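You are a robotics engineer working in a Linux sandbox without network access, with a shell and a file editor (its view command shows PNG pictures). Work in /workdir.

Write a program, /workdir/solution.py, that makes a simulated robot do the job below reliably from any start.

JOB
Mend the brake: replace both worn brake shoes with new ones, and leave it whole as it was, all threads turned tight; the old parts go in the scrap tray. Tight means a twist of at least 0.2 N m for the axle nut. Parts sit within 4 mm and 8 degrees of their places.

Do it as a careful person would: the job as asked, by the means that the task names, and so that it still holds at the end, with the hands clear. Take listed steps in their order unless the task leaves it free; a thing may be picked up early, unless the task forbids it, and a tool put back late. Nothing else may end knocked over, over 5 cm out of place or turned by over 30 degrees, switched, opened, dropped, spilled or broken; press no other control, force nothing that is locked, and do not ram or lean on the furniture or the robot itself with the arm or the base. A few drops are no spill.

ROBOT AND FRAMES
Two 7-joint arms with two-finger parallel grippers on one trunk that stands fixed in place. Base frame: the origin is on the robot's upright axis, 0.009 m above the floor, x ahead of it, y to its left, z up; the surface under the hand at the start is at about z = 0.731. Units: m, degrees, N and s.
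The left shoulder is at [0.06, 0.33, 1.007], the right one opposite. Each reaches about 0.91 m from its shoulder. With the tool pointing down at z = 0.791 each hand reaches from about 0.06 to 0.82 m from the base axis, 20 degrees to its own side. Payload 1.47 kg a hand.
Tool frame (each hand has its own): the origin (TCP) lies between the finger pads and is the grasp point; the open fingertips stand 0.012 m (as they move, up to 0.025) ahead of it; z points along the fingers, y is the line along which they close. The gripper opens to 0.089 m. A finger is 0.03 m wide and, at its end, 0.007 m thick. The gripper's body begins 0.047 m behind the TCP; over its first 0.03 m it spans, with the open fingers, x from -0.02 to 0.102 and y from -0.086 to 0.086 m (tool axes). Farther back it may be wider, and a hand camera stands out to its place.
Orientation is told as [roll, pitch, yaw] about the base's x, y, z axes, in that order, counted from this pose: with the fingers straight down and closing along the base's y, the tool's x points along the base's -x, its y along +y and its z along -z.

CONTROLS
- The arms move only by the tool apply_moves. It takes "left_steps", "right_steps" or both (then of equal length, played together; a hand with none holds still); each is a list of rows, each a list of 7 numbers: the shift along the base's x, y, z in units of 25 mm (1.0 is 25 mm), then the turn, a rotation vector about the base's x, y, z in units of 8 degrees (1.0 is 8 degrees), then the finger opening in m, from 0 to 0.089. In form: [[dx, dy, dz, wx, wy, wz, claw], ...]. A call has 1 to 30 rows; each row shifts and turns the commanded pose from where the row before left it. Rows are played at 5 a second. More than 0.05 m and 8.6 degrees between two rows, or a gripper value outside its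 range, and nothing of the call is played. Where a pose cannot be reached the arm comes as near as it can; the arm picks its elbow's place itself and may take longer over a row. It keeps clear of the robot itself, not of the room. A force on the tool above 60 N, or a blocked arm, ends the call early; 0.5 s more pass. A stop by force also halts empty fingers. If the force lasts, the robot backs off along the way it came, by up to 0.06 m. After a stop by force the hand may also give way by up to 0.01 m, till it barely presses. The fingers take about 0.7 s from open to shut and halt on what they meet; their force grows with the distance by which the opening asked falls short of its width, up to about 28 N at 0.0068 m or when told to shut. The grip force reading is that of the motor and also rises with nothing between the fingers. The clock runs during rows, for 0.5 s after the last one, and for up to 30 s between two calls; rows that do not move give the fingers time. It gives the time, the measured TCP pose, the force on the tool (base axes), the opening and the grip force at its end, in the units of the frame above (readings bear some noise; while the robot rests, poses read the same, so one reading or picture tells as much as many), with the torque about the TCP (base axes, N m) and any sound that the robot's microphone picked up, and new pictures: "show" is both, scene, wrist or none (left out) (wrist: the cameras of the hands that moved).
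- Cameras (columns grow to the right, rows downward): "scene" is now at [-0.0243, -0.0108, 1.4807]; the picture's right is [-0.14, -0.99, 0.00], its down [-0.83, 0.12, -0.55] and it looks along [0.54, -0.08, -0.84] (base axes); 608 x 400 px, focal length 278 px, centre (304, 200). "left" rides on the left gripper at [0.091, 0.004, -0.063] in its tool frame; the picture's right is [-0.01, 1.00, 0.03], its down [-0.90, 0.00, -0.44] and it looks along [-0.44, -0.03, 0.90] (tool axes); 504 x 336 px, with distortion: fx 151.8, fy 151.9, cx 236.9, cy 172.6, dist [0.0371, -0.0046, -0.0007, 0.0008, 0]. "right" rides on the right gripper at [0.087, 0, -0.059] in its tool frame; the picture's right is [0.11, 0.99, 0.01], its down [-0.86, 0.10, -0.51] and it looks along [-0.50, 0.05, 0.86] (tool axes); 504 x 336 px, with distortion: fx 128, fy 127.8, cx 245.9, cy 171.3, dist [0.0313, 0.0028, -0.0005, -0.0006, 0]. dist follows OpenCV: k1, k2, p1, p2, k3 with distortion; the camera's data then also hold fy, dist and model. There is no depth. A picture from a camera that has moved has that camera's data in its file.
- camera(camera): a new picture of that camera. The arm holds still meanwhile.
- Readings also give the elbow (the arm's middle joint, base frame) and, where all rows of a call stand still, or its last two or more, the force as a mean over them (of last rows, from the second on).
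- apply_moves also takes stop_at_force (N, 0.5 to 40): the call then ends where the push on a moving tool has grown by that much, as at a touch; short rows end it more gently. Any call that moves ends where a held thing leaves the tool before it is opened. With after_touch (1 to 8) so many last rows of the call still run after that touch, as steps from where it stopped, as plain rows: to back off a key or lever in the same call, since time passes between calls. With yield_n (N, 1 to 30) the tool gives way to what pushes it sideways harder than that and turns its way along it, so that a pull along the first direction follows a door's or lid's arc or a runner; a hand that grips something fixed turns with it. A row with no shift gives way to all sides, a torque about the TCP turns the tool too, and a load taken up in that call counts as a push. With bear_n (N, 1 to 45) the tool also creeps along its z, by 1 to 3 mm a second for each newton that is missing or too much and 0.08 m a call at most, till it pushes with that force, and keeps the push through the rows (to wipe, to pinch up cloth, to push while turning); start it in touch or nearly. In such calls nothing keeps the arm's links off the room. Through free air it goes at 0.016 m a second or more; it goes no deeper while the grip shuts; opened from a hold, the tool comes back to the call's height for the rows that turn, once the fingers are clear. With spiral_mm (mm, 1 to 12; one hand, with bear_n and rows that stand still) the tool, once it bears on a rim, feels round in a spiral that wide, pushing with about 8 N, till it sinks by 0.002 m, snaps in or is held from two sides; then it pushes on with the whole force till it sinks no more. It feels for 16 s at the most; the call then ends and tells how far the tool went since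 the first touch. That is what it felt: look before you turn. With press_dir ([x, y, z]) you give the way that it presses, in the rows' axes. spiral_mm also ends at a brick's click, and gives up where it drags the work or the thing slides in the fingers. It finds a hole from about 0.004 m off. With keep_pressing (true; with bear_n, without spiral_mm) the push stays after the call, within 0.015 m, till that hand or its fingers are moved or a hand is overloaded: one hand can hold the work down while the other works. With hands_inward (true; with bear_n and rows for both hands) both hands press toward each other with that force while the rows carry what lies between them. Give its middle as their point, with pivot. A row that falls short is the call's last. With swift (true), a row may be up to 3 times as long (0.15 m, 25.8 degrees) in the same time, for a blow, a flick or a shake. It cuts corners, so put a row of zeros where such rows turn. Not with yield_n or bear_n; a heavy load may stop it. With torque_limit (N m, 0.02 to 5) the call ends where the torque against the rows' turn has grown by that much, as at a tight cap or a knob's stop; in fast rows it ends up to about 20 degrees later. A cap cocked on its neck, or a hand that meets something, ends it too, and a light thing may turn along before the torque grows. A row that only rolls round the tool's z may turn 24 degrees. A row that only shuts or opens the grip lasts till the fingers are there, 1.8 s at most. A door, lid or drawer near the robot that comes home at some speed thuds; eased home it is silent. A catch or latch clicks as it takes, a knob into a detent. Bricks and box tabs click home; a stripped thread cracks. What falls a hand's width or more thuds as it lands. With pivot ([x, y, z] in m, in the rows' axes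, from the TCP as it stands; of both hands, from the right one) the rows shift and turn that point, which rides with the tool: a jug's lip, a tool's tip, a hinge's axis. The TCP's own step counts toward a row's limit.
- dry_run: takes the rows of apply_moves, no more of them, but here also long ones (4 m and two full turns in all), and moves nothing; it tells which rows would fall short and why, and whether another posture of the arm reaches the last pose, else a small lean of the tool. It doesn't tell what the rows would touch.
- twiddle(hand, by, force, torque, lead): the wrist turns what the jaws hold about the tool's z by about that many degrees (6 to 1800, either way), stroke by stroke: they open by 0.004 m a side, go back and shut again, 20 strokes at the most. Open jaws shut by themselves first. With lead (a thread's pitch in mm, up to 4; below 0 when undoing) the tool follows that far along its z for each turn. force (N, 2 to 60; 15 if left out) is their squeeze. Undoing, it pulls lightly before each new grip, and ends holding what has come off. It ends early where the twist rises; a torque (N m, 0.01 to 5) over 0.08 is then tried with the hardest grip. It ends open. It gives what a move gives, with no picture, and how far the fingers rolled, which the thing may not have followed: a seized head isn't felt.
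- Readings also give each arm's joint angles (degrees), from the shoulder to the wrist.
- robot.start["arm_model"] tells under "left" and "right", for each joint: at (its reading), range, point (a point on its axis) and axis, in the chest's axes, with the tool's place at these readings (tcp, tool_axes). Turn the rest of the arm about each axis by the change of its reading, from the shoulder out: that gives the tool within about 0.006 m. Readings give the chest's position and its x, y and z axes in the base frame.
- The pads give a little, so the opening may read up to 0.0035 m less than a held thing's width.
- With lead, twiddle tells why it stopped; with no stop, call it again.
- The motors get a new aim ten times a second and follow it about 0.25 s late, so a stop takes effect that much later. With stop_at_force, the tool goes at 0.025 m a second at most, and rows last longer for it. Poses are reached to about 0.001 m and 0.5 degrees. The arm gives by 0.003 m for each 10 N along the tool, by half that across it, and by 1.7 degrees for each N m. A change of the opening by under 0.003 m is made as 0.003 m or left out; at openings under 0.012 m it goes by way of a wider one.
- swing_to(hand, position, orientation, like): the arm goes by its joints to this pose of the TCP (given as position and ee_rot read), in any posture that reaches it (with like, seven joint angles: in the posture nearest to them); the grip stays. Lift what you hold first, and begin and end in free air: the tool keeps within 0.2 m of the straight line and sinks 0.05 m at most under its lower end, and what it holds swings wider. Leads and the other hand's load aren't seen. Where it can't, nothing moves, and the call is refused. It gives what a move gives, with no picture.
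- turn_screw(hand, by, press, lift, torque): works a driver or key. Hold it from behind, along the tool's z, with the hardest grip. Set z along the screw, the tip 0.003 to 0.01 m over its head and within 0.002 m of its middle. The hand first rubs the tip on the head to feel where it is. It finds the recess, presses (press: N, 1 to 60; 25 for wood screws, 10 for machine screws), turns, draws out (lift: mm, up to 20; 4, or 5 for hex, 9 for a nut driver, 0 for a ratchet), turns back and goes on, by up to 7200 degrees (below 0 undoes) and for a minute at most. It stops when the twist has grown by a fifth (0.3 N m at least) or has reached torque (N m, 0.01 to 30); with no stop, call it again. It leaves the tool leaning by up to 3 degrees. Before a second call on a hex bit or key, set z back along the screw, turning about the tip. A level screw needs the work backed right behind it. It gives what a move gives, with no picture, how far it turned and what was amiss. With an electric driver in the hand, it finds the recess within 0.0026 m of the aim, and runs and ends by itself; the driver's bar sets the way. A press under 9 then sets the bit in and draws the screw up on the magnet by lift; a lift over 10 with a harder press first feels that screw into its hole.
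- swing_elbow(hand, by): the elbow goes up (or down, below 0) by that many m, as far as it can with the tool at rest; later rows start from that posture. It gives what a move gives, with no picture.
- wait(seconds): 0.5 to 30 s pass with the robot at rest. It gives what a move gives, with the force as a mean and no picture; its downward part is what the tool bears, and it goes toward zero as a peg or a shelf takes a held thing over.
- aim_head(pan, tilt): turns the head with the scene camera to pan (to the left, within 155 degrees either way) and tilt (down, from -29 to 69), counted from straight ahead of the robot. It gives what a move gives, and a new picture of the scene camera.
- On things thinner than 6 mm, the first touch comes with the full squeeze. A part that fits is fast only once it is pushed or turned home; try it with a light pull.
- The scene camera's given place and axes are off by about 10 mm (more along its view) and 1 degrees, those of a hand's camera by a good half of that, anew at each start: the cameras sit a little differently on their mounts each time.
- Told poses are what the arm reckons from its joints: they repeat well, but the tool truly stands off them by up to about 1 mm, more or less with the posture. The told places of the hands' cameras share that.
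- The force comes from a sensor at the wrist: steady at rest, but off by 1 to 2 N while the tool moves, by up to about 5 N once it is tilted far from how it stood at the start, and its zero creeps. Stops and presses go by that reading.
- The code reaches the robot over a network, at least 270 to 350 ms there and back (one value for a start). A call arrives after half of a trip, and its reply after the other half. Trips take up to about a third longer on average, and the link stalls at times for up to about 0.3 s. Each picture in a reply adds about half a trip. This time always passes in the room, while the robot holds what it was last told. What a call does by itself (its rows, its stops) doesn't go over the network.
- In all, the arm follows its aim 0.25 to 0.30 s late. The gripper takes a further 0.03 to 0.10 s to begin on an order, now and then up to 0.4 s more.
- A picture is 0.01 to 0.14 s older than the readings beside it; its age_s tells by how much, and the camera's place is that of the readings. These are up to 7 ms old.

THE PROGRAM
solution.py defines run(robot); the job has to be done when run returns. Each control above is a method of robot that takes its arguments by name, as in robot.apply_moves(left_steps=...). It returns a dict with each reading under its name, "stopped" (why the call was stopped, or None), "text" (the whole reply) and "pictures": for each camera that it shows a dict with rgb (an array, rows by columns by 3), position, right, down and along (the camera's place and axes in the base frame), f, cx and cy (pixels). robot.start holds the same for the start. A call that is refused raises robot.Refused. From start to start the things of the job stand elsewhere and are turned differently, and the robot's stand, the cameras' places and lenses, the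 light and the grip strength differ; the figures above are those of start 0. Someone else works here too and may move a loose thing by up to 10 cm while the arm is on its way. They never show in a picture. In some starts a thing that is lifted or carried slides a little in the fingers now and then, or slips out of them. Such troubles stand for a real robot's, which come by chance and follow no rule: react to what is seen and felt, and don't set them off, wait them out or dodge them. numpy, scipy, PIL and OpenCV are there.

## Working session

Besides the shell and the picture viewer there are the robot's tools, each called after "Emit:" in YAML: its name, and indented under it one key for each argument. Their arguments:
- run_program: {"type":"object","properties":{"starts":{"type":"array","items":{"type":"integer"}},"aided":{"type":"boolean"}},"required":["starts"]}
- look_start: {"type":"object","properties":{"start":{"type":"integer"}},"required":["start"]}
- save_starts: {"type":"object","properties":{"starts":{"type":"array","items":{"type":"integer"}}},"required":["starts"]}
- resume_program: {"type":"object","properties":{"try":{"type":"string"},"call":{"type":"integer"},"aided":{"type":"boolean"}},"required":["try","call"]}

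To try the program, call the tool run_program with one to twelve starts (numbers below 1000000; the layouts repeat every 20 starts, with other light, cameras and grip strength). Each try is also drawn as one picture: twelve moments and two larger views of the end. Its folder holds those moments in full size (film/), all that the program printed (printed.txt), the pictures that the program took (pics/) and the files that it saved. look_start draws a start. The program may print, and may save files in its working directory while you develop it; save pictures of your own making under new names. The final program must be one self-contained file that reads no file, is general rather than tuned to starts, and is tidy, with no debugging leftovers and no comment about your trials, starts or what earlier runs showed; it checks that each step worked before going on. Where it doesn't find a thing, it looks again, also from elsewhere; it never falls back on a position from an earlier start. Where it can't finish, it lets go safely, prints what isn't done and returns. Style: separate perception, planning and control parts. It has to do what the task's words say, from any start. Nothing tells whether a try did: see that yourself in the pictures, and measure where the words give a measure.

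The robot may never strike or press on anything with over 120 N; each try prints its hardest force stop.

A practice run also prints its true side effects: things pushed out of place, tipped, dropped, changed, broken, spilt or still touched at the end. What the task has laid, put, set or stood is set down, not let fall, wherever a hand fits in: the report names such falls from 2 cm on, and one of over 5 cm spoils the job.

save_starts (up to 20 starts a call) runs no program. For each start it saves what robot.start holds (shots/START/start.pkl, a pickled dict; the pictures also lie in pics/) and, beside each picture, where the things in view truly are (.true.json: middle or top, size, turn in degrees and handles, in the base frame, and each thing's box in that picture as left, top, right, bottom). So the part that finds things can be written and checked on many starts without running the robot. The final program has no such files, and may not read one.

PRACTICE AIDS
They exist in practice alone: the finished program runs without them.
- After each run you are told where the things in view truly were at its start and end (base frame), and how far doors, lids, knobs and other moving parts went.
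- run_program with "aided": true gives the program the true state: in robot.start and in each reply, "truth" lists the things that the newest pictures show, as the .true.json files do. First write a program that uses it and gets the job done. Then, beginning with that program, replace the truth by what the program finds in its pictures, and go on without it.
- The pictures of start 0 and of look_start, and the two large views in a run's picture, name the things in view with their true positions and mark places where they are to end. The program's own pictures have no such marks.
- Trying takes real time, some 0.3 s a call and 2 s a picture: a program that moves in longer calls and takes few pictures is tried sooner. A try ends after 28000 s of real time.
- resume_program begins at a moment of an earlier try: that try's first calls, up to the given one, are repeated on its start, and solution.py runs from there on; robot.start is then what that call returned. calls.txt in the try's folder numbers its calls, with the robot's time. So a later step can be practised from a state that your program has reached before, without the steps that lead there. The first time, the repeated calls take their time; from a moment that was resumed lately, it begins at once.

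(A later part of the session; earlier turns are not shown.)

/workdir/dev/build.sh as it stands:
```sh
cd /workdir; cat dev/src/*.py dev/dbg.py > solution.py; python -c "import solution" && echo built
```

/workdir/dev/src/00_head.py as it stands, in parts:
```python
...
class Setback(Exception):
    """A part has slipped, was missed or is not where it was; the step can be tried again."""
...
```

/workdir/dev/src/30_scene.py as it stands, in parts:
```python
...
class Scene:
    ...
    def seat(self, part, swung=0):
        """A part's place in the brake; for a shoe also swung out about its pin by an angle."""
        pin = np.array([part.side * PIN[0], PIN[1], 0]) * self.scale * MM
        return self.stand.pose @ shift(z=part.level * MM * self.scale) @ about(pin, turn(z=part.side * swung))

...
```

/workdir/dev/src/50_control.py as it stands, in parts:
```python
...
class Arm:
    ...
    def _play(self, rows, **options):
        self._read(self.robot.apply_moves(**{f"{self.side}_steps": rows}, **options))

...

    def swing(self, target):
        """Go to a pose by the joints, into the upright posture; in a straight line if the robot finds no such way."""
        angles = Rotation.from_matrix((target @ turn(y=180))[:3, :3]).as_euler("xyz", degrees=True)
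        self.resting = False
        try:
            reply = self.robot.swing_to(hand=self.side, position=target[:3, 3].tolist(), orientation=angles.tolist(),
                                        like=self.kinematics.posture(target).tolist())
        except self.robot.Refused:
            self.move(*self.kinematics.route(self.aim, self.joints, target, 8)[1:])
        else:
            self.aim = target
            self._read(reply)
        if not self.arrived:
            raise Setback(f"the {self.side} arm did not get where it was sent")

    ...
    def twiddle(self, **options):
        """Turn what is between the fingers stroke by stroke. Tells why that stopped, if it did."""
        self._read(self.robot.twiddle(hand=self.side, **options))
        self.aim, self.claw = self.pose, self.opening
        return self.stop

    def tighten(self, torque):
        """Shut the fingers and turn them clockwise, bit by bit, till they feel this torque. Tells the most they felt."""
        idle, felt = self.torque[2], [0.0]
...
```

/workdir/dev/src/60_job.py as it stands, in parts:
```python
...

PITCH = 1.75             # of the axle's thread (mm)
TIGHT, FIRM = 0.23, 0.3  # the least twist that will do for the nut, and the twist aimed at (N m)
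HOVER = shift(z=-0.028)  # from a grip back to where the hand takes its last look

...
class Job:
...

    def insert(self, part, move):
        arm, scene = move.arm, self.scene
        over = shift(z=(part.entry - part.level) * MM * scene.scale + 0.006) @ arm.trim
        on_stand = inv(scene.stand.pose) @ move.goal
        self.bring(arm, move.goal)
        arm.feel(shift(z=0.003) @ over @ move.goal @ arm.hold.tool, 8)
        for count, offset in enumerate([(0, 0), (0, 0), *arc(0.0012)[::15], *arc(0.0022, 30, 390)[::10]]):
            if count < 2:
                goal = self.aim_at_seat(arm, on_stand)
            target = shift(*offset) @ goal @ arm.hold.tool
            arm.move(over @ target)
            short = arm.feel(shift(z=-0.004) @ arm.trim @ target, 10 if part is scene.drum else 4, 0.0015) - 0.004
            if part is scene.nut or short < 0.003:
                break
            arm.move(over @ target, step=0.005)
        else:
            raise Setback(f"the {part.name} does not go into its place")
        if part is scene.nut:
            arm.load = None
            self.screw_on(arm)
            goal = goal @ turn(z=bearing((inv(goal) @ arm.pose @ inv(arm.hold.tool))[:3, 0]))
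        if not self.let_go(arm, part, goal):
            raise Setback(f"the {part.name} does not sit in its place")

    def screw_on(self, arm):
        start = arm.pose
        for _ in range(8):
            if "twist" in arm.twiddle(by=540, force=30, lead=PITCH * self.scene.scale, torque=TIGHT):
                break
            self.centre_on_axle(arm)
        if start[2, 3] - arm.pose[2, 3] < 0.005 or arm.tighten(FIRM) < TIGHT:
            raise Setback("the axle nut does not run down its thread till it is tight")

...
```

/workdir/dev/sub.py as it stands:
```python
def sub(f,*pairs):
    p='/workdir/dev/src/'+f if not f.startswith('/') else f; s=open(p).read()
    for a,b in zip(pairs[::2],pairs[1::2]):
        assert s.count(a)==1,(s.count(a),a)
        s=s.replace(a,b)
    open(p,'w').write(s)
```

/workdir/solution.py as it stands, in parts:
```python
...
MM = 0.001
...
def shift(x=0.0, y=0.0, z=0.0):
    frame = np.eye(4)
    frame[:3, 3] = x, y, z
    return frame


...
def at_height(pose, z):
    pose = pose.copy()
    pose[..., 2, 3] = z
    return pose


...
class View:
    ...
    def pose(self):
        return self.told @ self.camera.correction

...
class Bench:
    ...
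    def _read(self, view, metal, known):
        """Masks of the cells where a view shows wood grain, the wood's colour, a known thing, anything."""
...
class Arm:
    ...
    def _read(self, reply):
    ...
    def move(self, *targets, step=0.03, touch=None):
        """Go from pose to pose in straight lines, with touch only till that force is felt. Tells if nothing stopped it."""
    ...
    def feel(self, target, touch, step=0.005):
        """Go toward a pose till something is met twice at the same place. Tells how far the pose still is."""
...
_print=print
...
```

```bash
cd /workdir; for d in runs/031_start* runs/036_start*; do echo "--- $d $(grep -o 'scale [0-9.]*' $d/trace.txt)"; grep -B5 -A2 'insert axle nut short' $d/trace.txt | grep -v 'sight_stand\|confirm\|missing' | cut -c1-170 | sed 's/apply_moves//; s/the twist at the wrist rose to the torque asked for/TWIST/; s/None ag//'; done
```

```text
--- runs/031_start21 scale 1.001
[384 1071s] follow axle nut  [0.52, 0.53] moved [-0.3 -0.1  0. ] [-0.1  0.3 -0.3] err [-0.4  0.2  0. ] yaw -36/-95.0 tilt 0/0 (0.3s)
[386 1076s]     r STOP touch [507.7 -26.4 885. ] [0.7, 0.2, 0.1] 0.0189 
[387 1077s]     r STOP touch [507.7 -26.4 885. ] [1.0, -0.1, 0.3] 0.0189 
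[387 1077s] feel insert axle nut short 11.3 (0.0s)
[388 1116s]    twiddle r STOP  [508.  -26.7 882.9] [-0.3, 0.1, -0.5] 0.0291 ([-0.3, 0.6, 173.9], [-0.01, -0.04, 0.01])
[390 1157s]    twiddle r STOP  [507.2 -26.4 880.7] [-0.1, -0.1, -0.5] 0.0291 ([-0.3, -0.7, 173.3], [0.02, 0.0, 0.01])
--- runs/031_start28 scale 1.006
[450 1246s] follow axle nut  [0.46, 0.49] moved [-0.3  0.7 -0.4] [-0.3 -1.1 -0.1] err [-0.3  0.3  0.3] yaw -15/104.0 tilt 1/0 (0.5s)
[452 1252s]     l STOP touch [655.1  72.5 886.7] [0.4, -0.9, 0.1] 0.0187 
[453 1253s]     l STOP touch [655.1  72.5 886.7] [0.5, -1.0, -0.2] 0.0187 
[453 1253s] feel insert axle nut short 11.5 (0.0s)
[454 1283s]    twiddle l STOP  [655.9  72.7 883.9] [0.4, -0.6, -0.9] 0.0291 ([0.9, 1.2, 14.3], [0.13, 0.07, 0.02])
[456 1321s]    twiddle l STOP  [655.5  72.6 882.2] [0.6, -0.7, -0.5] 0.0291 ([0.4, -0.2, 13.9], [0.14, 0.11, 0.01])
--- runs/031_start37 scale 0.937
[497 1405s] follow axle nut  [0.36, 0.37] moved [-0.6 -0.1 -0. ] [ 0.  -0.6 -0. ] err [-1.3 -0.5  0.3] yaw -21/99.0 tilt 0/0 (0.4s)
[499 1410s]     l STOP touch [509.4  90.3 872.7] [0.4, -2.7, 0.4] 0.0176 
[500 1412s]     l STOP touch [509.3  90.4 872.7] [0.3, -2.9, 0.6] 0.0176 
[500 1412s] feel insert axle nut short 10.5 (0.0s)
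[501 1441s]    twiddle l STOP  [509.7  90.2 870.2] [-0.6, -0.1, 0.0] 0.0281 ([0.2, 0.4, 9.3], [0.01, -0.1, 0.0])
[503 1482s]    twiddle l STOP  [509.4  90.2 867.2] [0.0, 0.1, 0.3] 0.0281 ([0.0, -0.1, 9.0], [-0.01, -0.02, 0.01])
--- runs/031_start38 scale 1.002
[390 1119s] follow axle nut  [0.31, 0.48] moved [-1.6 -0.3  0.5] [-0.3 -0.5  0.1] err [-0.5  0.6 -0.7] yaw -21/-20.0 tilt 0/0 (0.5s)
[392 1124s]     l STOP touch [668.1  10.1 873.6] [-0.4, 0.7, 0.3] 0.0188 
[393 1126s]     l STOP touch [668.1  10.1 873.6] [-0.3, 0.6, 0.4] 0.0188 
[393 1126s] feel insert axle nut short 12.7 (0.0s)
[394 1156s]    twiddle l STOP  [666.7  10.1 870.6] [-0.1, 0.7, -0.1] 0.0293 ([0.8, -0.3, 8.3], [-0.13, 0.0, -0.03])
[396 1195s]    twiddle l STOP  [667.5  10.  868.3] [0.1, 0.7, 0.0] 0.0293 ([0.6, -0.2, 8.1], [-0.12, 0.02, -0.03])
--- runs/031_start39 scale 0.948
[367 1057s] follow axle nut  [0.47, 0.49] moved [-0.8  0.5 -0.3] [-0.  -0.2 -0.3] err [ 0.1  0.7 -0.9] yaw 34/-26.0 tilt 0/0 (0.5s)
[369 1062s]     r STOP touch [531.8  28.4 879.3] [-0.1, 0.3, 0.4] 0.0175 
[370 1064s]     r STOP touch [531.8  28.4 879.3] [-0.1, 0.2, 0.3] 0.0175 
[370 1064s] feel insert axle nut short 10.4 (0.0s)
[371 1102s]    twiddle r STOP  [530.6  28.5 877.7] [0.0, 0.3, 0.5] 0.0281 ([-0.4, -0.7, -175.5], [-0.05, -0.01, 0.02])
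[373 1142s]    twiddle r STOP  [531.2  28.5 875. ] [-0.3, 0.3, 0.5] 0.0281 ([0.7, -0.4, -176.1], [-0.07, -0.05, 0.02])
--- runs/031_start40 scale 0.994
--- runs/031_start42 scale 0.979
[390 1138s] follow axle nut  [0.46, 0.6] moved [-0.4 -0.2  0.5] [ 0.2 -0.   0.1] err [-0.1 -0.4  1.3] yaw -90/-90.0 tilt 0/0 (0.5s)
[392 1143s]     l STOP touch [433.4 -68.1 880.9] [-0.2, -0.7, 0.1] 0.0182 
[393 1144s]     l STOP touch [433.4 -68.1 880.9] [-0.1, -0.7, 0.4] 0.0182 
[393 1144s] feel insert axle nut short 13.4 (0.0s)
[394 1183s]    twiddle l STOP  [433.5 -67.9 877.7] [-0.1, -0.1, 0.2] 0.0288 ([0.5, 0.2, 119.3], [0.02, 0.01, -0.01])
[396 1214s]    twiddle l STOP  [433.7 -68.5 875.4] [-0.3, -0.1, 0.2] 0.0288 ([0.0, -0.8, -61.0], [0.03, -0.03, -0.01])
--- runs/031_start46 scale 0.969
[374 1012s] follow axle nut  [0.23, 0.45] moved [-1.7  0.   0.2] [-0.5 -0.6  0.1] err [-1.4  0.2 -0.1] yaw -19/101.0 tilt 1/0 (0.5s)
[376 1017s]     r STOP touch [500.1 147.4 888.8] [-0.5, -0.4, 0.2] 0.018 
[377 1018s]     r STOP touch [500.1 147.5 888.8] [-0.7, -0.2, 0.3] 0.018 
[377 1018s] feel insert axle nut short 13.6 (0.0s)
[378 1057s]    twiddle r STOP  [498.5 147.1 887.1] [0.1, 0.1, 0.1] 0.0284 ([-0.6, -0.9, -169.6], [-0.05, 0.02, -0.01])
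[380 1097s]    twiddle r STOP  [498.3 147.5 884.3] [-0.1, 0.1, 0.1] 0.0284 ([0.6, -0.4, -170.1], [-0.04, 0.0, -0.01])
--- runs/031_start47 scale 0.984
[356 966s] follow axle nut  [0.53, 0.53] moved [-0.2  0.5  0.1] [-0.4  0.8  0.2] err [-0.3  0.2  0.1] yaw 18/17.0 tilt 1/0 (0.6s)
[358 971s]     l STOP touch [563.2  55.5 869.2] [0.8, 0.2, 1.2] 0.0185 
[359 972s]     l STOP touch [563.2  55.5 869.2] [0.7, 0.1, 1.1] 0.0185 
[359 972s] feel insert axle nut short 9.9 (0.0s)
[360 1002s]    twiddle l STOP  [563.7  55.7 866.6] [0.1, 0.4, 1.2] 0.0288 ([0.2, -1.1, -13.0], [-0.06, 0.02, 0.0])
[362 1041s]    twiddle l STOP  [564.6  55.6 864.7] [0.2, 0.2, 1.0] 0.0288 ([-0.2, -0.6, -13.1], [-0.04, 0.03, 0.0])
--- runs/031_start51 scale 0.995
--- runs/031_start52 scale 0.959
[411 1185s] follow axle nut  [0.44, 0.49] moved [ 0.2  0.2 -0.4] [ 0.6  0.2 -0.3] err [ 0.4 -0.3  0.1] yaw 32/32.0 tilt 1/0 (0.5s)
[413 1189s]     l STOP touch [449.2  24.4 869.1] [1.1, 0.6, 0.0] 0.018 
[414 1191s]     l STOP touch [449.2  24.4 869.1] [1.2, 0.6, 0.2] 0.018 
[414 1191s] feel insert axle nut short 11.9 (0.0s)
[415 1221s]    twiddle l STOP  [449.6  25.3 866.6] [0.7, 0.4, 0.1] 0.0284 ([-0.4, 0.8, 62.8], [-0.03, 0.07, 0.04])
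[417 1260s]    twiddle l STOP  [449.8  24.9 863.9] [0.5, 0.5, 0.0] 0.0284 ([0.9, -0.1, 62.6], [-0.06, 0.05, 0.03])
--- runs/031_start53 scale 0.937
[400 1129s] follow axle nut  [0.5, 0.5] moved [-0.  0. -0.] [0.3 0.7 0.4] err [-1.5 -0.5 -0.7] yaw -22/97.0 tilt 1/0 (0.3s)
[402 1134s]     l STOP touch [536.2  -2.5 875.9] [-0.1, 0.3, 0.1] 0.0175 
[403 1135s]     l STOP touch [536.2  -2.4 875.9] [-0.4, 0.6, 0.5] 0.0175 
[403 1135s] feel insert axle nut short 10.5 (0.0s)
[404 1165s]    twiddle l STOP  [537.1  -2.4 873.3] [-0.7, 0.2, 0.0] 0.0281 ([-0.4, -0.5, 7.1], [-0.03, -0.08, 0.0])
[406 1204s]    twiddle l STOP  [537.3  -2.4 871.2] [-0.6, 0.4, 0.0] 0.0281 ([-0.3, -0.2, 7.0], [-0.07, -0.07, 0.0])
--- runs/036_start60 scale 0.996
--- runs/036_start61 scale 1.002
[382 1114s] follow axle nut  [0.43, 0.48] moved [-1.   0.5  0.1] [-0.1  0.1  0.4] err [-1.7  0.7 -0.2] yaw -95/145.0 tilt 0/0 (0.6s)
[384 1119s]     r STOP touch [508.  -26.2 884.7] [-1.2, 0.1, 1.0] 0.0188 
[385 1120s]     r STOP touch [508.  -26.2 884.7] [-0.9, 0.1, 0.8] 0.0188 
[385 1120s] feel insert axle nut short 11.0 (0.0s)
[386 1158s]    twiddle r STOP  [508.5 -26.1 882.3] [-0.8, 0.2, 0.9] 0.029 ([0.3, 0.9, 174.3], [-0.02, -0.08, -0.02])
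[388 1199s]    twiddle r STOP  [507.9 -26.6 879.5] [-1.1, 0.5, 0.6] 0.029 ([-0.9, 0.2, 173.8], [-0.07, -0.13, 0.0])
--- runs/036_start62 scale 0.979
[407 1235s] follow axle nut  [0.46, 0.47] moved [-0.3 -0.1  0.1] [-0.  -0.1  0. ] err [-0.3  0.1 -0.4] yaw -30/-30.0 tilt 0/0 (0.5s)
[409 1240s]     l STOP touch [432.4 -67.3 880.2] [0.0, -0.3, 0.3] 0.0185 
[410 1241s]     l STOP touch [432.5 -67.4 880.2] [-0.5, -0.2, 0.6] 0.0185 
[410 1241s] feel insert axle nut short 12.8 (0.0s)
[411 1271s]    twiddle l STOP  [433.3 -67.6 877.8] [-0.4, 0.4, 0.0] 0.0288 ([0.6, 0.1, -0.2], [-0.1, -0.08, 0.02])
[413 1310s]    twiddle l STOP  [432.5 -67.4 875.7] [-0.5, 0.2, -0.2] 0.0288 ([0.3, -0.3, -0.2], [-0.07, -0.1, 0.02])
--- runs/036_start63 scale 0.975
[402 1154s] follow axle nut  [0.58, 0.62] moved [-0.7  0.6  0.7] [ 0.3 -0.1  0.4] err [-0.1  0.7 -0.3] yaw -149/-89.0 tilt 0/0 (0.6s)
[404 1159s]     l STOP touch [546.5  98.6 885.1] [0.1, -0.6, -0.1] 0.0183 
[405 1160s]     l STOP touch [546.5  98.6 885.1] [0.0, -0.5, -0.1] 0.0183 
[405 1160s] feel insert axle nut short 11.3 (0.0s)
[406 1200s]    twiddle l STOP  [546.9  99.  882.2] [0.3, -0.5, -0.6] 0.0288 ([0.9, 0.3, 119.9], [0.06, 0.03, -0.01])
[408 1241s]    twiddle l STOP  [546.7  98.9 879.5] [0.2, -0.3, -0.5] 0.0285 ([-0.1, 0.8, 120.0], [0.03, 0.01, 0.0])
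--- runs/036_start64 scale 0.997
[389 1071s] follow axle nut  [0.39, 0.41] moved [-0.7  0.3  0.4] [ 0.  -0.4  0. ] err [-2.3 -0.1 -0.8] yaw -34/146.0 tilt 0/0 (0.5s)
[391 1076s]     l STOP touch [577.2  41.9 883.4] [-1.0, 0.3, -0.4] 0.0187 
[392 1077s]     l STOP touch [576.7  42.1 883.4] [-0.7, 0.1, -0.4] 0.0187 
[392 1077s] feel insert axle nut short 14.2 (0.0s)
[393 1107s]    twiddle l STOP  [575.9  41.2 882.9] [-0.8, 0.4, -0.6] 0.0288 ([0.3, 0.0, -4.1], [-0.08, -0.09, -0.01])
[395 1146s]    twiddle l STOP  [575.2  41.  880.4] [-0.9, 0.2, -1.0] 0.0288 ([0.3, -0.2, -3.9], [-0.04, -0.11, 0.0])
--- runs/036_start65 scale 0.937
[363 1066s] follow axle nut  [0.62, 0.63] moved [-0.5 -0.2  0.1] [-0.2 -0.   0.2] err [-0.4  0.2 -0. ] yaw -99/-159.0 tilt 0/0 (0.6s)
[365 1071s]     l STOP touch [479.9 -44.2 870.2] [-1.3, -1.0, 0.4] 0.0176 
[366 1073s]     l STOP touch [481.5 -44.3 870.6] [-0.4, -0.2, 0.4] 0.0176 
[367 1074s]     l STOP touch [480.7 -43.7 870.7] [-0.2, -0.3, 0.7] 0.0176 
[367 1074s] feel insert axle nut short 14.0 (0.0s)
[368 1095s]    twiddle l STOP the grip shut on nothing [481.  -42.9 867.3] [-0.4, -0.3, 0.3] 0.0 ([0.0, -0.2, 130.8], [0.05, -0.04, -0.02])
[370 1098s]    twiddle l STOP the jaws are shut, and hold nothing [480.1 -43.9 867.2] [-0.4, -0.2, 0.2] 0.0 ([0.0, -0.2, 130.8], [0.02, -0.08, -0.02])
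--
[478 1365s] follow axle nut  [0.62, 0.63] moved [-0.4 -0.3  0.2] [-0.   0.   0.4] err [-0.4  1.  -0.4] yaw 82/22.0 tilt 0/0 (0.6s)
[480 1370s]     l STOP touch [479.8 -44.7 868.2] [-2.7, -1.9, 0.5] 0.0176 
[481 1372s]     l STOP touch [479.8 -44.7 868.1] [-2.7, -2.1, 0.6] 0.0176 
[481 1372s] feel insert axle nut short 11.5 (0.0s)
[482 1411s]    twiddle l STOP  [479.7 -44.9 866. ] [-0.5, -0.2, -0.1] 0.028 ([-0.1, 0.2, 110.8], [0.03, -0.1, -0.01])
[484 1451s]    twiddle l STOP  [479.9 -45.  862.5] [-0.4, -0.3, -0.1] 0.028 ([-0.2, -0.6, 110.8], [0.04, -0.07, -0.02])
--- runs/036_start66 scale 0.969
[375 1032s] follow axle nut  [0.34, 0.35] moved [-0.4 -0.2 -0.1] [ 0.2 -0.3  0.2] err [-0.9 -1.  -0.9] yaw -19/101.0 tilt 0/0 (0.4s)
[377 1037s]     l STOP touch [497.4 147.2 885.2] [0.0, -2.2, 0.2] 0.0181 
[378 1039s]     l STOP touch [497.4 147.2 885.2] [0.3, -2.5, 0.1] 0.0181 
[378 1039s] feel insert axle nut short 9.1 (0.0s)
[379 1069s]    twiddle l STOP  [498.3 147.  882.3] [-0.3, 0.1, 0.2] 0.0283 ([0.5, 0.7, 10.5], [-0.03, -0.06, -0.01])
[381 1108s]    twiddle l STOP  [498.5 147.  880.2] [-0.3, 0.3, 0.1] 0.0283 ([-0.4, 0.5, 9.9], [-0.05, -0.04, -0.02])
--- runs/036_start67 scale 0.985
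[465 1282s] follow axle nut  [0.4, 0.41] moved [-0.6  0.3 -0. ] [-0.4 -0.8 -0. ] err [-0.5 -0.3 -0.4] yaw -43/-44.0 tilt 1/0 (0.7s)
[467 1287s]     l STOP touch [564.9  55.1 869. ] [0.1, 0.7, 0.3] 0.0184 
[468 1288s]     l STOP touch [564.9  55.1 869. ] [0.3, 0.7, 0.3] 0.0184 
[468 1288s] feel insert axle nut short 9.4 (0.0s)
[469 1319s]    twiddle l STOP  [564.5  55.2 866.3] [0.1, 0.6, 0.0] 0.0289 ([0.7, 0.9, -12.6], [-0.08, 0.02, 0.03])
[471 1358s]    twiddle l STOP  [564.   55.4 864.1] [0.2, 0.2, 0.2] 0.0289 ([0.0, 0.0, -12.8], [-0.03, 0.03, 0.02])
--- runs/036_start68 scale 1.005
[398 1072s] follow axle nut  [0.54, 0.54] moved [0.3 0.3 0.2] [-0.6  1.  -0.3] err [-1.5 -1.   0.4] yaw -16/104.0 tilt 1/0 (0.6s)
[400 1077s]     l STOP touch [652.7  72.5 888.5] [-2.1, -0.5, 0.5] 0.0189 
[401 1078s]     l STOP touch [652.4  72.2 887.5] [-1.4, 0.0, 0.5] 0.0189 
[401 1078s] feel insert axle nut short 13.0 (0.0s)
[402 1098s]    twiddle l STOP the grip shut on nothing [653.6  73.5 886.1] [-1.0, 0.4, 0.8] 0.0092 ([-1.0, 0.6, 164.6], [0.05, -0.2, 0.06])
[402 1098s]    SOUND heard: thud, thud
--- runs/036_start69 scale 0.957
[387 1076s] follow axle nut  [0.5, 0.52] moved [-1.   0.3 -0.6] [ 0.3 -0.2  0.5] err [-0.2  0.7 -0.4] yaw 30/149.0 tilt 0/0 (0.6s)
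[389 1080s]     l STOP touch [401.8  -1.7 872.8] [-0.4, 0.6, 0.5] 0.018 
[390 1082s]     l STOP touch [401.8  -1.7 872.8] [-0.1, 0.4, 0.5] 0.018 
[390 1082s] feel insert axle nut short 9.4 (0.0s)
[391 1112s]    twiddle l STOP  [401.8  -1.6 869.8] [-0.3, 0.4, 0.2] 0.0283 ([0.0, 0.6, -1.8], [-0.05, -0.04, 0.02])
[393 1151s]    twiddle l STOP  [401.   -1.7 867.7] [-0.2, 0.4, -0.2] 0.0283 ([-0.4, 0.4, -2.1], [-0.05, -0.02, 0.01])
--- runs/036_start70 scale 0.985
[418 1140s] follow axle nut  [0.37, 0.41] moved [-0.8  0.2 -0.2] [-0.2  0.4  0.3] err [-0.6 -0.5  0.3] yaw -75/45.0 tilt 0/1 (0.8s)
[420 1145s]     l STOP touch [609.3  15.5 871.2] [0.1, -0.9, 0.2] 0.0184 
[421 1147s]     l STOP touch [609.3  15.5 871.2] [0.3, -1.2, 0.0] 0.0184 
[421 1147s] feel insert axle nut short 11.5 (0.0s)
[422 1177s]    twiddle l STOP  [609.6  16.7 868.7] [0.0, -0.2, 0.3] 0.0288 ([-0.7, -0.7, 13.7], [0.02, 0.0, 0.01])
[424 1217s]    twiddle l STOP  [609.9  15.5 866.3] [-0.4, 0.3, 0.2] 0.0288 ([0.2, -0.2, 13.6], [-0.06, -0.06, 0.01])
--- runs/036_start71 scale 0.994
[438 1253s] follow axle nut  [0.42, 0.43] moved [-0.7  0.7 -0.1] [-0.  -0.2  0. ] err [0.  0.9 0.6] yaw -42/-102.0 tilt 0/0 (0.5s)
[440 1257s]     l STOP touch [ 513.6 -137.3  890.4] [0.8, 0.2, 0.3] 0.0187 
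[441 1259s]     l STOP touch [ 513.6 -137.3  890.4] [1.2, 0.1, 0.6] 0.0187 
[441 1259s] feel insert axle nut short 12.2 (0.0s)
[442 1289s]    twiddle l STOP  [ 513.  -137.4  888.5] [0.8, 0.3, 0.0] 0.0288 ([0.6, 0.1, -11.6], [-0.04, 0.11, -0.03])
[444 1328s]    twiddle l STOP  [ 512.9 -137.   886. ] [0.6, 0.2, 0.6] 0.0288 ([0.2, 0.5, -12.3], [-0.02, 0.08, -0.03])
```

```bash
cd /workdir; grep -n 'AXLE_TOP\|NUT_LEVEL\|^NUT\|^STAND' -A1 dev/src/10_shapes.py | head -40; sed -n '396,405p' runs/036_start68/moves.txt | cut -c1-420
```

```text
138:SHOE_LEVEL, SPRING_LEVEL, DRUM_LEVEL, WASHER_LEVEL, NUT_LEVEL, AXLE_TOP = 34.0, 41.5, 34.9, 97.4, 102.4, 117.5
139-
140:STAND = Shape([
141-    Prism(box(-61, 61, -61, 61), 0, 8),
--
151:    Prism(disc(5.0), 96, AXLE_TOP)], spacing=2)
152-
--
162:NUT = Shape([Prism(arc(10.7, 30, 390)[::10], 0, 11, hole=disc(5.5))], spacing=1)
163-
--
168:    Prism(disc(10.5), NUT_LEVEL, AXLE_TOP - 1.5, drawn=False)], spacing=2.5)
169-
523 send/travel/swing swing_to r rows 0 aim [ 623.8 -328.4  913.1] pos [ 623.6 -328.7  913.6] rot [-0.1, 0.0, 110.4] J [-1 20  1 99  0 60 70] F [0.6, 0.7, 0.1] w 0.0888 | 
525 send/travel/swing swing_to r rows 0 aim [ 623.8 -328.4  913.1] pos [ 623.6 -329.1  913.3] rot [-0.1, 0.0, -179.7] J [-1 20  1 99  0 60  0] F [0.9, 0.5, 0.2] w 0.0888 | 
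527 send/travel/swing swing_to r rows 0 aim [ 623.8 -328.4  913.1] pos [ 623.5 -328.4  913.5] rot [-0.2, 0.2, -109.5] J [ -2  21   2  99  -1  60 -70] F [0.8, 0.5, 0.0] w 0.0888 | 
529 send/travel/swing swing_to r rows 0 aim [ 623.8 -328.4  913.1] pos [ 623.3 -329.3  913.6] rot [-0.1, 0.0, -39.9] J [  -2   20    3   99   -1   60 -139] F [0.9, 0.6, 0.2] w 0.0888 | 
531 retire/travel/swing swing_to r rows 0 aim [ 468.  -452.9 1005. ] pos [ 468.6 -452.3 1005.2] rot [0.1, -0.1, -94.9] J [ -16  -10   -1  121    0   68 -102] F [0.9, 0.8, 0.1] w 0.0888 | 
532 retire/travel/swing swing_to r rows 0 aim [ 299.9 -490.  1097. ] pos [ 300.2 -489.4 1096.9] rot [-0.1, 0.2, -150.1] J [-33 -36   0 128   0  89 -63] F [0.5, 0.8, 0.5] w 0.0888 | 
```

```bash
cd /workdir; grep -n '^39[5-9] \|^40[0-4] ' runs/036_start68/moves.txt | cut -c1-420; sed -n '395,404p' runs/036_start68/calls.txt | cut -c1-200; for d in runs/036_start6[1-9]; do echo $d; grep 'come off\|twist at\|survey' $d/trace.txt | cut -c1-150; done
```

```text
320:395 feel/move/_play apply_moves l rows 5 aim [525.3 -33.  795.9] pos [524.5 -32.7 795.6] rot [-0.1, 0.1, 158.9] J [37 34  1 98 -1 47 17] F [-1.3, -0.4, 0.2] w 0.0189 | left joints allow a turn about the tool's z of: [220.0, -190.0]
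321:396 bring/move/_play apply_moves l rows 27 aim [653.6  73.4 904. ] pos [653.2  74.3 903.5] rot [0.1, 0.1, -165.5] J [28 38 -7 73  5 68 35] F [-1.1, -0.6, 0.6] w 0.0189 | left joints allow a turn about the tool's z of: [230.0, -150.0]
322:397 feel/move/_play apply_moves l rows 2 aim [653.6  73.4 898.9] pos [653.2  73.8 898.5] rot [0.1, 0.0, -165.6] J [28 39 -7 74  5 68 35] F [-1.2, -0.4, 0.5] w 0.0189 | left joints allow a turn about the tool's z of: [230.0, -150.0]
323:399 insert/move/_play apply_moves l rows 1 aim [653.1  71.5 895.7] pos [652.9  72.4 895.7] rot [-0.2, 1.2, -165.1] J [29 38 -8 75  4 66 36] F [-1.4, -0.4, 0.4] w 0.0189 | left joints allow a turn about the tool's z of: [230.0, -150.0]
324:400 feel/move/_play apply_moves l rows 17 aim [653.1  71.5 870.6] pos [652.7  72.5 888.5] rot [-0.1, 1.2, -165.1] J [29 38 -8 76  4 65 36] F [-2.1, -0.5, 0.5] w 0.0189 | left joints allow a turn about the tool's z of: [230.0, -150.0] stopped in row 8 (left hand): the force on the tool changed by as much as was asked; the commanded pose now lies on the row's line, as far along as the tool got
325:401 feel/move/_play apply_moves l rows 12 aim [653.1  71.5 870.6] pos [652.4  72.2 887.5] rot [-0.2, 1.1, -165.1] J [29 39 -8 76  4 65 36] F [-1.4, 0.0, 0.5] w 0.0189 | left joints allow a turn about the tool's z of: [230.0, -150.0] stopped in row 4 (left hand): the force on the tool changed by as much as was asked; the commanded pose now lies on the row's line, as far along as the tool got
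326:402 insert/screw_on/twiddle twiddle l rows 0 aim [652.4  72.2 887.5] pos [653.6  73.5 886.1] rot [-1.0, 0.6, 164.6] J [24 39 -1 75 -1 65  9] F [-1.0, 0.4, 0.8] w 0.0092 | heard: thud, thud fingers rolled: 210.0 strokes: 2 stopped: the grip shut on nothing
327:403 centre_on_axle/move/_play apply_moves l rows 1 aim [653.7  72.  886.1] pos [654.1  73.8 885.6] rot [-0.3, 0.0, 164.7] J [24 39  0 74  0 66  8] F [0.6, 1.7, 0.7] w 0.0103 | left joints allow a turn about the tool's z of: [200.0, -180.0]
328:404 insert/screw_on/twiddle twiddle l rows 0 aim [653.7  72.  886.1] pos [654.1  73.9 883.4] rot [-0.5, 0.0, 155.9] J [23 39  1 75 -1 66  0] F [-1.4, -0.2, 0.7] w 0.0173 | fingers rolled: 2.0 strokes: 2 stopped: the twist at the wrist rose to the torque asked for
395 1060.6 s apply_moves
396 1070.8 s apply_moves
397 1072.0 s apply_moves
398 1072.3 s camera
399 1074.2 s apply_moves
400 1076.6 s apply_moves
401 1078.2 s apply_moves
402 1098.2 s twiddle
403 1100.2 s apply_moves
404 1116.7 s twiddle
runs/036_start61
[56 151s] survey [507.7 -26.4 744. ] scale 1.002 trims [-0.1 -0.5] 13 (40.5s)
[69 316s]    twiddle r STOP it has come off its thread and is still held [507.3 -26.2 891.4] [-0.3, -0.1, 0.1] 0.0188 ([-0.3, -0.2, 45.8], [0.01, -0.0
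[394 1293s]    twiddle r STOP the twist at the wrist rose to the torque asked for [507.6 -25.6 874.2] [-0.6, 0.8, 0.3] 0.029 ([0.3, 0.1, 146.5], [-0.1
runs/036_start62
[55 158s] survey [432.8 -67.4 740.5] scale 0.979 trims [-1.  -0.7] 13 (43.6s)
[72 372s]    twiddle l STOP it has come off its thread and is still held [432.9 -66.5 885. ] [0.4, 0.3, 0.2] 0.0185 ([-0.2, -0.1, -72.2], [-0.05, 0.06
[419 1436s]    twiddle l STOP the twist at the wrist rose to the torque asked for [432.7 -67.5 869.9] [-0.7, 0.4, 0.2] 0.0288 ([-0.4, 0.3, 72.5], [-0.
runs/036_start63
[59 158s] survey [545.8  98.9 747.4] scale 0.975 trims [-0.5 -0.6] 13 (42.9s)
[72 332s]    twiddle l STOP it has come off its thread and is still held [546.6  99.8 891.4] [0.2, 0.0, -0.4] 0.0183 ([-0.7, -0.3, -41.8], [0.0, 0.02,
[414 1348s]    twiddle l STOP the twist at the wrist rose to the torque asked for [546.2  99.1 874.6] [0.4, -0.3, -0.7] 0.0288 ([-0.4, -0.1, 119.7], [
runs/036_start64
[58 161s] survey [575.4  42.8 740.3] scale 0.997 trims [-0.6 -0.9] 13 (45.3s)
[71 317s]    twiddle l STOP it has come off its thread and is still held [576.2  41.1 886.3] [0.0, 0.1, -0.6] 0.0187 ([0.1, 0.1, -21.5], [-0.03, 0.01,
[401 1258s]    twiddle l STOP the twist at the wrist rose to the torque asked for [575.9  41.3 874.2] [-1.3, 0.5, -0.5] 0.0293 ([0.3, 0.3, 90.8], [-0.
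runs/036_start65
[54 153s] survey [479.7 -44.9 733.8] scale 0.937 trims [-0.6 -0.3] 13 (44.1s)
[69 355s]    twiddle l STOP it has come off its thread and is still held [480.1 -44.4 876.2] [0.0, 0.1, 0.0] 0.0176 ([0.0, 0.4, -94.2], [0.0, -0.01, -
[490 1559s]    twiddle l STOP the twist at the wrist rose to the torque asked for [480.2 -44.1 856.1] [-0.7, -0.3, -0.1] 0.0272 ([0.2, -0.1, 66.5], [0
runs/036_start66
[58 159s] survey [498.4 147.4 749.2] scale 0.969 trims [-0.2 -0.1] 13 (40.9s)
[71 304s]    twiddle l STOP it has come off its thread and is still held [498.3 147.1 890.6] [0.0, -0.4, 0.0] 0.0181 ([0.1, 0.0, -53.0], [0.06, -0.01,
[385 1192s]    twiddle l STOP the twist at the wrist rose to the torque asked for [499.1 146.9 875.3] [-0.8, 0.1, 0.7] 0.0283 ([-0.5, -0.7, 167.2], [-
runs/036_start67
[55 154s] survey [563.9  56.3 731.4] scale 0.985 trims [-0.5 -0.7] 13 (44.5s)
[66 276s]    twiddle l STOP it has come off its thread and is still held [564.   56.3 874.2] [0.0, 0.0, -0.6] 0.0184 ([-0.5, -0.4, -31.6], [0.01, 0.0,
[475 1434s]    twiddle l STOP the twist at the wrist rose to the torque asked for [563.8  55.  860.5] [0.3, 0.6, 0.0] 0.0289 ([-0.3, 0.4, 37.9], [-0.0
runs/036_start68
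[60 166s] survey [654.3  72.1 743.1] scale 1.005 trims [ 0.9 -0.7] 13 (46.9s)
[74 332s]    twiddle l STOP it has come off its thread and is still held [655.8  73.7 892.4] [-0.4, -0.2, -0.1] 0.0189 ([-0.4, -0.1, -39.6], [0.01, -0
[404 1117s]    twiddle l STOP the twist at the wrist rose to the torque asked for [654.1  73.9 883.4] [-1.4, -0.2, 0.7] 0.0173 ([-0.5, 0.0, 155.9], [0
runs/036_start69
[55 147s] survey [401.3  -1.5 737.5] scale 0.957 trims [-0.4 -1. ] 13 (41.1s)
[70 304s]    twiddle l STOP it has come off its thread and is still held [401.4  -1.7 878.2] [0.0, 0.5, -0.4] 0.018 ([-0.1, -0.1, -74.4], [-0.06, 0.0,
[397 1236s]    twiddle l STOP the twist at the wrist rose to the torque asked for [401.9  -1.8 862.3] [-0.4, 0.5, 0.4] 0.0283 ([-0.1, -0.5, 154.7], [-
```

```bash
cd /workdir; bash dev/build.sh; cat dev/resume.py >> solution.py; cat >> solution.py <<'EOF'
RESUME=('runs/036_start68',399)
def practise(job,e):
    arm=job.arms[0]; arm.claw=0.0; R=job.robot
    base=arm.pose.copy()
    def nut():
        r=R.camera(camera='left'); t={x['name']:x for x in r['truth']}
        return np.array(t['axle nut']['centre'])*1000-np.array(t['axle washer']['centre'])*1000, t['axle nut'].get('tilt')
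    _print('start',nut())
    for off in [(0,0),(1.5,0),(3,0),(1.5,1.5),(1.5,-1.5),(-1,0)]:
        over=shift(off[0]*MM,off[1]*MM)@base
        arm.move(over)
        arm.feel(shift(z=-0.02)@over,4,0.0015)
        a=arm.pose[:3,3]*1000; n1=nut()
        r=R.apply_moves(left_steps=[[0]*7]*4,bear_n=8,spiral_mm=3); arm._read(r); arm.aim=arm.pose
        _print(off,a,n1,'->',arm.pose[:3,3]*1000,r['left_force'],nut(),r['time_s'],' '.join(l for l in r.get('text','').split('\n') if not l.startswith(('left','right_','chest','head pan','time_s','truth')))[:300])
        arm.move(at_height(arm.aim,base[2,3]),step=0.003)
EOF
```

```text
built
```

Emit:
resume_program:
  try: "036_start68"
  call: 399
  aided: true

```text
start 68: the program ran to its end; ended at 1192 s after 45 calls; force stops 0; side effects: bk nut is still touched; picture: runs/037_start68/film.png
truly, at the start (base frame, m): new brake shoe middle [0.641, -0.199, 0.756], turned -83.0 degrees; new brake shoe middle [0.659, -0.059, 0.756], turned -93.0 degrees; ribbed alloy drum middle [0.655, 0.073, 0.81], turned -75.0 degrees; axle washer middle [0.655, 0.073, 0.844], turned -75.0 degrees; axle nut middle [0.655, 0.073, 0.855], turned -110.0 degrees; scrap top [0.612, 0.273, 0.748], turned -63.0 degrees; scrap tray middle [0.612, 0.273, 0.757], turned -63.0 degrees
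truly, at the end (base frame, m): ribbed alloy drum middle [0.655, 0.073, 0.81], turned -75.0 degrees; axle washer middle [0.655, 0.073, 0.844], turned -45.0 degrees; axle nut middle [0.655, 0.073, 0.864], turned 103.0 degrees; worn brake shoe middle [0.594, 0.309, 0.76], turned 121.0 degrees; worn brake shoe middle [0.628, 0.235, 0.76], turned 121.0 degrees; scrap top [0.612, 0.273, 0.748], turned -63.0 degrees; scrap tray middle [0.612, 0.273, 0.757], turned -63.0 degrees; brake leaflet middle [0.937, 0.071, 0.88], turned -57.0 degrees; cylinder barrel middle [0.63, -0.344, 0.781], turned -71.0 degrees
start (array([ 0.,  0., 29.]), 1)
(0, 0) [653.   71.9 888.5] (array([ 1.,  0., 22.]), 1) -> [652.5  72.6 885.7] [-1.4, -0.2, 1.2] (array([ 0.,  0., 20.]), 0) 1087.0 the left tool went since the first touch: [-0.0005, 0.0009, -0.0029] stopped in row 4 (left hand): it sank and bears again, or is held from two sides; the commanded pose is now the measured one
(1.5, 0) [655.7  72.3 888.9] (array([ 3.,  0., 23.]), 0) -> [652.7  72.9 885.7] [-1.3, -0.4, 1.5] (array([ 0.,  0., 20.]), 0) 1105.0 the left tool went since the first touch: [-0.0038, 0.0012, -0.0032] stopped in row 4 (left hand): it sank and bears again, or is held from two sides; the commanded pose is now the measured one
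(3, 0) [656.3  72.  888.7] (array([ 4.,  0., 23.]), 0) -> [658.   69.2 888.9] [-0.5, -0.5, 8.5] (array([ 6., -3., 23.]), 0) 1130.2 the left tool went since the first touch: [0.0008, -0.0026, -0.0001]
(1.5, 1.5) [652.5  73.  885.7] (array([ 0.,  0., 20.]), 0) -> [652.6  73.1 885.4] [-1.3, -1.7, 1.6] (array([ 0.,  0., 20.]), 0) 1146.5 the left tool went since the first touch: [0.0001, 0.0001, -0.0002] stopped in row 4 (left hand): it sank and bears again, or is held from two sides; the commanded pose is now the measured one
(1.5, -1.5) [655.2  70.8 888.7] (array([ 3., -2., 23.]), 1) -> [652.4  72.8 885.3] [-1.2, 0.0, 1.5] (array([ 0.,  0., 20.]), 0) 1165.0 the left tool went since the first touch: [-0.0035, 0.0025, -0.0033] stopped in row 4 (left hand): it sank and bears again, or is held from two sides; the commanded pose is now the measured one
(-1, 0) [652.7  72.7 885.3] (array([ 0.,  0., 20.]), 0) -> [652.6  72.8 884.8] [-3.2, 1.0, 11.1] (array([ 0.,  0., 20.]), 0) 1190.0 the left tool went since the first touch: [-0.0001, 0.0001, -0.0005]
```

```bash
cd /workdir/dev; python - <<'EOF'
from sub import sub
sub('50_control.py','''    def swing(self, target):''','''    def seek(self):
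        """Press lightly and feel round in a spiral. Tells whether the load has sunk onto its peg."""
        self._play([[0.0] * 6 + [self.claw]] * 4, bear_n=8, spiral_mm=4)
        self.aim = self.pose
        return "sank" in self.stop

    def swing(self, target):''')
sub('60_job.py','''            short = arm.feel(shift(z=-0.004) @ arm.trim @ target, 10 if part is scene.drum else 4, 0.0015) - 0.004
            if part is scene.nut or short < 0.003:
                break
''','''            if self.lower(arm, arm.trim @ target):
                break
''','''    def insert(self, part, move):''','''    def lower(self, arm, target):
        """Lower the load toward its seat. Tells whether it got there; the nut, whether it got onto its thread."""
        arm.feel(shift(z=-0.004) @ target, 10 if arm.load is self.scene.drum else 4, 0.0015)
        if arm.load is self.scene.nut:
            return arm.seek() or arm.aim[2, 3] - target[2, 3] < THREAD * self.scene.scale
        return arm.aim[2, 3] - target[2, 3] < 0.003

    def insert(self, part, move):''','''PITCH = 1.75             # of the axle's thread (mm)
''','''PITCH = 1.75             # of the axle's thread (mm)
THREAD = 0.012           # how far the nut runs on it
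''','''            if "twist" in arm.twiddle(by=540, force=30, lead=PITCH * self.scene.scale, torque=TIGHT):
                break
''','''            if "twist" in arm.twiddle(by=540, force=30, lead=PITCH * self.scene.scale, torque=TIGHT):
                break
''')
sub('50_control.py','''        self.aim, self.claw = self.pose, self.opening
        return self.stop
''','''        self.aim, self.claw = self.pose, self.opening
        if "nothing" in self.stop:
            raise Setback("the fingers have lost the nut")
        return self.stop
''')
EOF
cd ..; grep -n 'worn left shoe' runs/036_start60/trace.txt | head -5; sed -n '/== worn left shoe/,$p' runs/036_start60/trace.txt | head -32 | cut -c1-230; cat runs/036_start60/printed.txt | head; ls runs/036_start60
```

```text
47:[144 531s] scrapping == worn left shoe left cost 2.1 STOPOVER [493.   72.1 809.6] (0.5s)
49:[152 549s] confirm worn left shoe True ag [0.41, 0.43] moved [0.4 0.5 0. ] [-0.   0.  -0.4] err [1.2 0.2 0.3] yaw -92/88.0 tilt 0/180 (0.4s)
50:[154 554s] confirm worn left shoe True ag [0.47, 0.49] moved [ 0.8 -0.6 -0. ] [-0.   0.  -0.7] err [ 2.  -0.4  0.3] yaw -93/88.0 tilt 0/180 (0.4s)
51:[162 568s] confirm worn left shoe True ag [0.47, 0.47] moved [1.6 0.5 0. ] [-0.   0.  -1.7] err [ 0.9 -0.6  0.3] yaw -110/71.0 tilt 0/180 (0.3s)
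52:[162 568s] scrapping == worn left shoe left cost 0.8  [503.5 267.3 775.8] (0.7s)
[144 531s] scrapping == worn left shoe left cost 2.1 STOPOVER [493.   72.1 809.6] (0.5s)
[152 549s] missing  [('tray', 0.47), ('axle n', 0.41), ('drum', 0.52), ('new le', 0.46)] (0.3s)
[152 549s] confirm worn left shoe True ag [0.41, 0.43] moved [0.4 0.5 0. ] [-0.   0.  -0.4] err [1.2 0.2 0.3] yaw -92/88.0 tilt 0/180 (0.4s)
[154 554s] confirm worn left shoe True ag [0.47, 0.49] moved [ 0.8 -0.6 -0. ] [-0.   0.  -0.7] err [ 2.  -0.4  0.3] yaw -93/88.0 tilt 0/180 (0.4s)
[162 568s] confirm worn left shoe True ag [0.47, 0.47] moved [1.6 0.5 0. ] [-0.   0.  -1.7] err [ 0.9 -0.6  0.3] yaw -110/71.0 tilt 0/180 (0.3s)
[162 568s] scrapping == worn left shoe left cost 0.8  [503.5 267.3 775.8] (0.7s)
[165 573s] missing  [('tray', 0.5), ('washer', 0.42), ('drum', 0.57), ('new le', 0.44)] (0.4s)
[165 573s] confirm worn left shoe True ag [0.42, 0.47] moved [ 0.6 -0.   0. ] [-0.   0.  -1.1] err [ 1.5 -0.6  0.3] yaw -111/71.0 tilt 0/180 (0.4s)
[167 578s] confirm worn left shoe True ag [0.41, 0.47] moved [-0.2 -0.3 -0. ] [-0.   0.   0.8] err [ 1.3 -0.9  0.3] yaw -111/71.0 tilt 0/180 (0.5s)
[172 588s] SETBACK the worn left shoe has shifted in the fingers
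[172 588s] PRINT Trying again: the worn left shoe has shifted in the fingers.
[172 588s] parking == worn left shoe left cost 3.2  [381.6  69.2 771.8] (0.7s)
[174 595s]    apply_moves l STOP the held thing left the tool [468.9  66.8 903.7] [0.1, 0.3, 1.1] 0.0 
[174 595s] SETBACK the worn left shoe slipped out of the fingers
[174 595s] PRINT Trying again: the worn left shoe slipped out of the fingers.
[187 616s] locate worn left shoe False ag [0.41, 0.44] moved [0. 0. 0.] [0. 0. 0.] err [-29.4  76.1  98.4] yaw -127/-92.0 tilt 0/0 (40.4s)
[197 666s] locate worn left shoe False ag [0.25, 0.26] moved [0. 0. 0.] [0. 0. 0.] err [-29.4  76.1  98.4] yaw -127/-92.0 tilt 0/0 (39.7s)
[207 715s] locate worn left shoe False ag [0.33, 0.36] moved [0. 0. 0.] [0. 0. 0.] err [-29.4  76.1  98.4] yaw -127/-92.0 tilt 0/0 (39.6s)
[217 765s] locate worn left shoe False ag [0.25, 0.26] moved [0. 0. 0.] [0. 0. 0.] err [-29.4  76.1  98.4] yaw -127/-92.0 tilt 0/0 (36.0s)
[227 814s] locate worn left shoe False ag [0.26, 0.27] moved [0. 0. 0.] [0. 0. 0.] err [-29.4  76.1  98.4] yaw -127/-92.0 tilt 0/0 (34.1s)
[240 871s] locate worn left shoe False ag [0.31, 0.32] moved [0. 0. 0.] [0. 0. 0.] err [-29.4  76.1  98.4] yaw -127/-92.0 tilt 0/0 (38.3s)
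[251 921s] locate worn left shoe False ag [0.22, 0.28] moved [0. 0. 0.] [0. 0. 0.] err [-29.4  76.1  98.4] yaw -127/-92.0 tilt 0/0 (32.2s)
[263 971s] locate worn left shoe False ag [0.27, 0.27] moved [0. 0. 0.] [0. 0. 0.] err [-29.4  76.1  98.4] yaw -127/-92.0 tilt 0/0 (35.9s)
[274 1022s] locate worn left shoe False ag [0.28, 0.3] moved [0. 0. 0.] [0. 0. 0.] err [-29.4  76.1  98.4] yaw -127/-92.0 tilt 0/0 (31.6s)
[286 1076s] locate worn left shoe False ag [0.32, 0.33] moved [0. 0. 0.] [0. 0. 0.] err [-29.4  76.1  98.4] yaw -127/-92.0 tilt 0/0 (29.7s)
[297 1126s] locate worn left shoe False ag [0.29, 0.29] moved [0. 0. 0.] [0. 0. 0.] err [-29.4  76.1  98.4] yaw -127/-92.0 tilt 0/0 (35.1s)
[297 1126s] PRINT Stopped: the worn left shoe is nowhere to be seen. Not done: scrap the left shoe; scrap the right shoe; fit the right shoe; fit the left shoe; fit the spring; fit the drum; fit the washer; fit and tighten the nut
[172 588s] SETBACK the worn left shoe has shifted in the fingers
[174 595s] SETBACK the worn left shoe slipped out of the fingers
Stopped: the worn left shoe is nowhere to be seen. Not done: scrap the left shoe; scrap th
calls.txt
film
film.png
log.pkl
moves.txt
pics
printed.txt
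solution.py
trace.txt
```

```bash
cd /workdir; grep -h 'SETBACK' runs/0[23]*_start*/trace.txt | sed 's/.*SETBACK//' | sort | uniq -c | sort -rn | head -40; grep -l 'shifted\|slipped' runs/0[23]*_start*/trace.txt | tr '\n' ' '
```

```text
     11  the new right shoe is not where it was
      9  the fingers met something beside the axle nut
      9  the axle nut does not come off
      5  the worn right shoe is not where it was
      5  the washer slipped out of the fingers
      4  the scrap tray is not to be seen
      4  the fingers met something beside the worn right shoe
      4  the bench top is not to be seen
      3  the worn right shoe does not come free
      3  the worn left shoe slipped out of the fingers
      3  the washer does not go into its place
      3  the new right shoe slipped out of the fingers
      3  the axle nut slipped out of the fingers
      3  the axle nut does not run down its thread till it is tight
      2  the worn right shoe slipped out of the fingers
      2  the right arm did not get where it was sent
      2  the new right shoe does not go into its place
      2  the new left shoe slipped out of the fingers
      2  the fingers did not close on the worn right shoe
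      2  the drum slipped out of the fingers
      2  the drum is not where it was
      2  the axle nut is not where it was
      1  the worn left shoe has shifted in the fingers
      1  the washer is not where it was
      1  the return spring slipped out of the fingers
      1  the new left shoe is not where it was
      1  the new left shoe does not go into its place
      1  the left arm did not get where it was sent
      1  the fingers did not close on the return spring
runs/021_start6/trace.txt runs/025_start6/trace.txt runs/026_start16/trace.txt runs/026_start18/trace.txt runs/026_start7/trace.txt runs/028_start21/trace.txt runs/028_start31/trace.txt runs/028_start34/trace.txt runs/029_start21/trace.txt runs/029_start25/trace.txt runs/031_start21/trace.txt runs/031_start37/trace.txt runs/031_start51/trace.txt runs/033_start47/trace.txt runs/036_start60/trace.txt runs/036_start63/trace.txt runs/036_start67/trace.txt 
```

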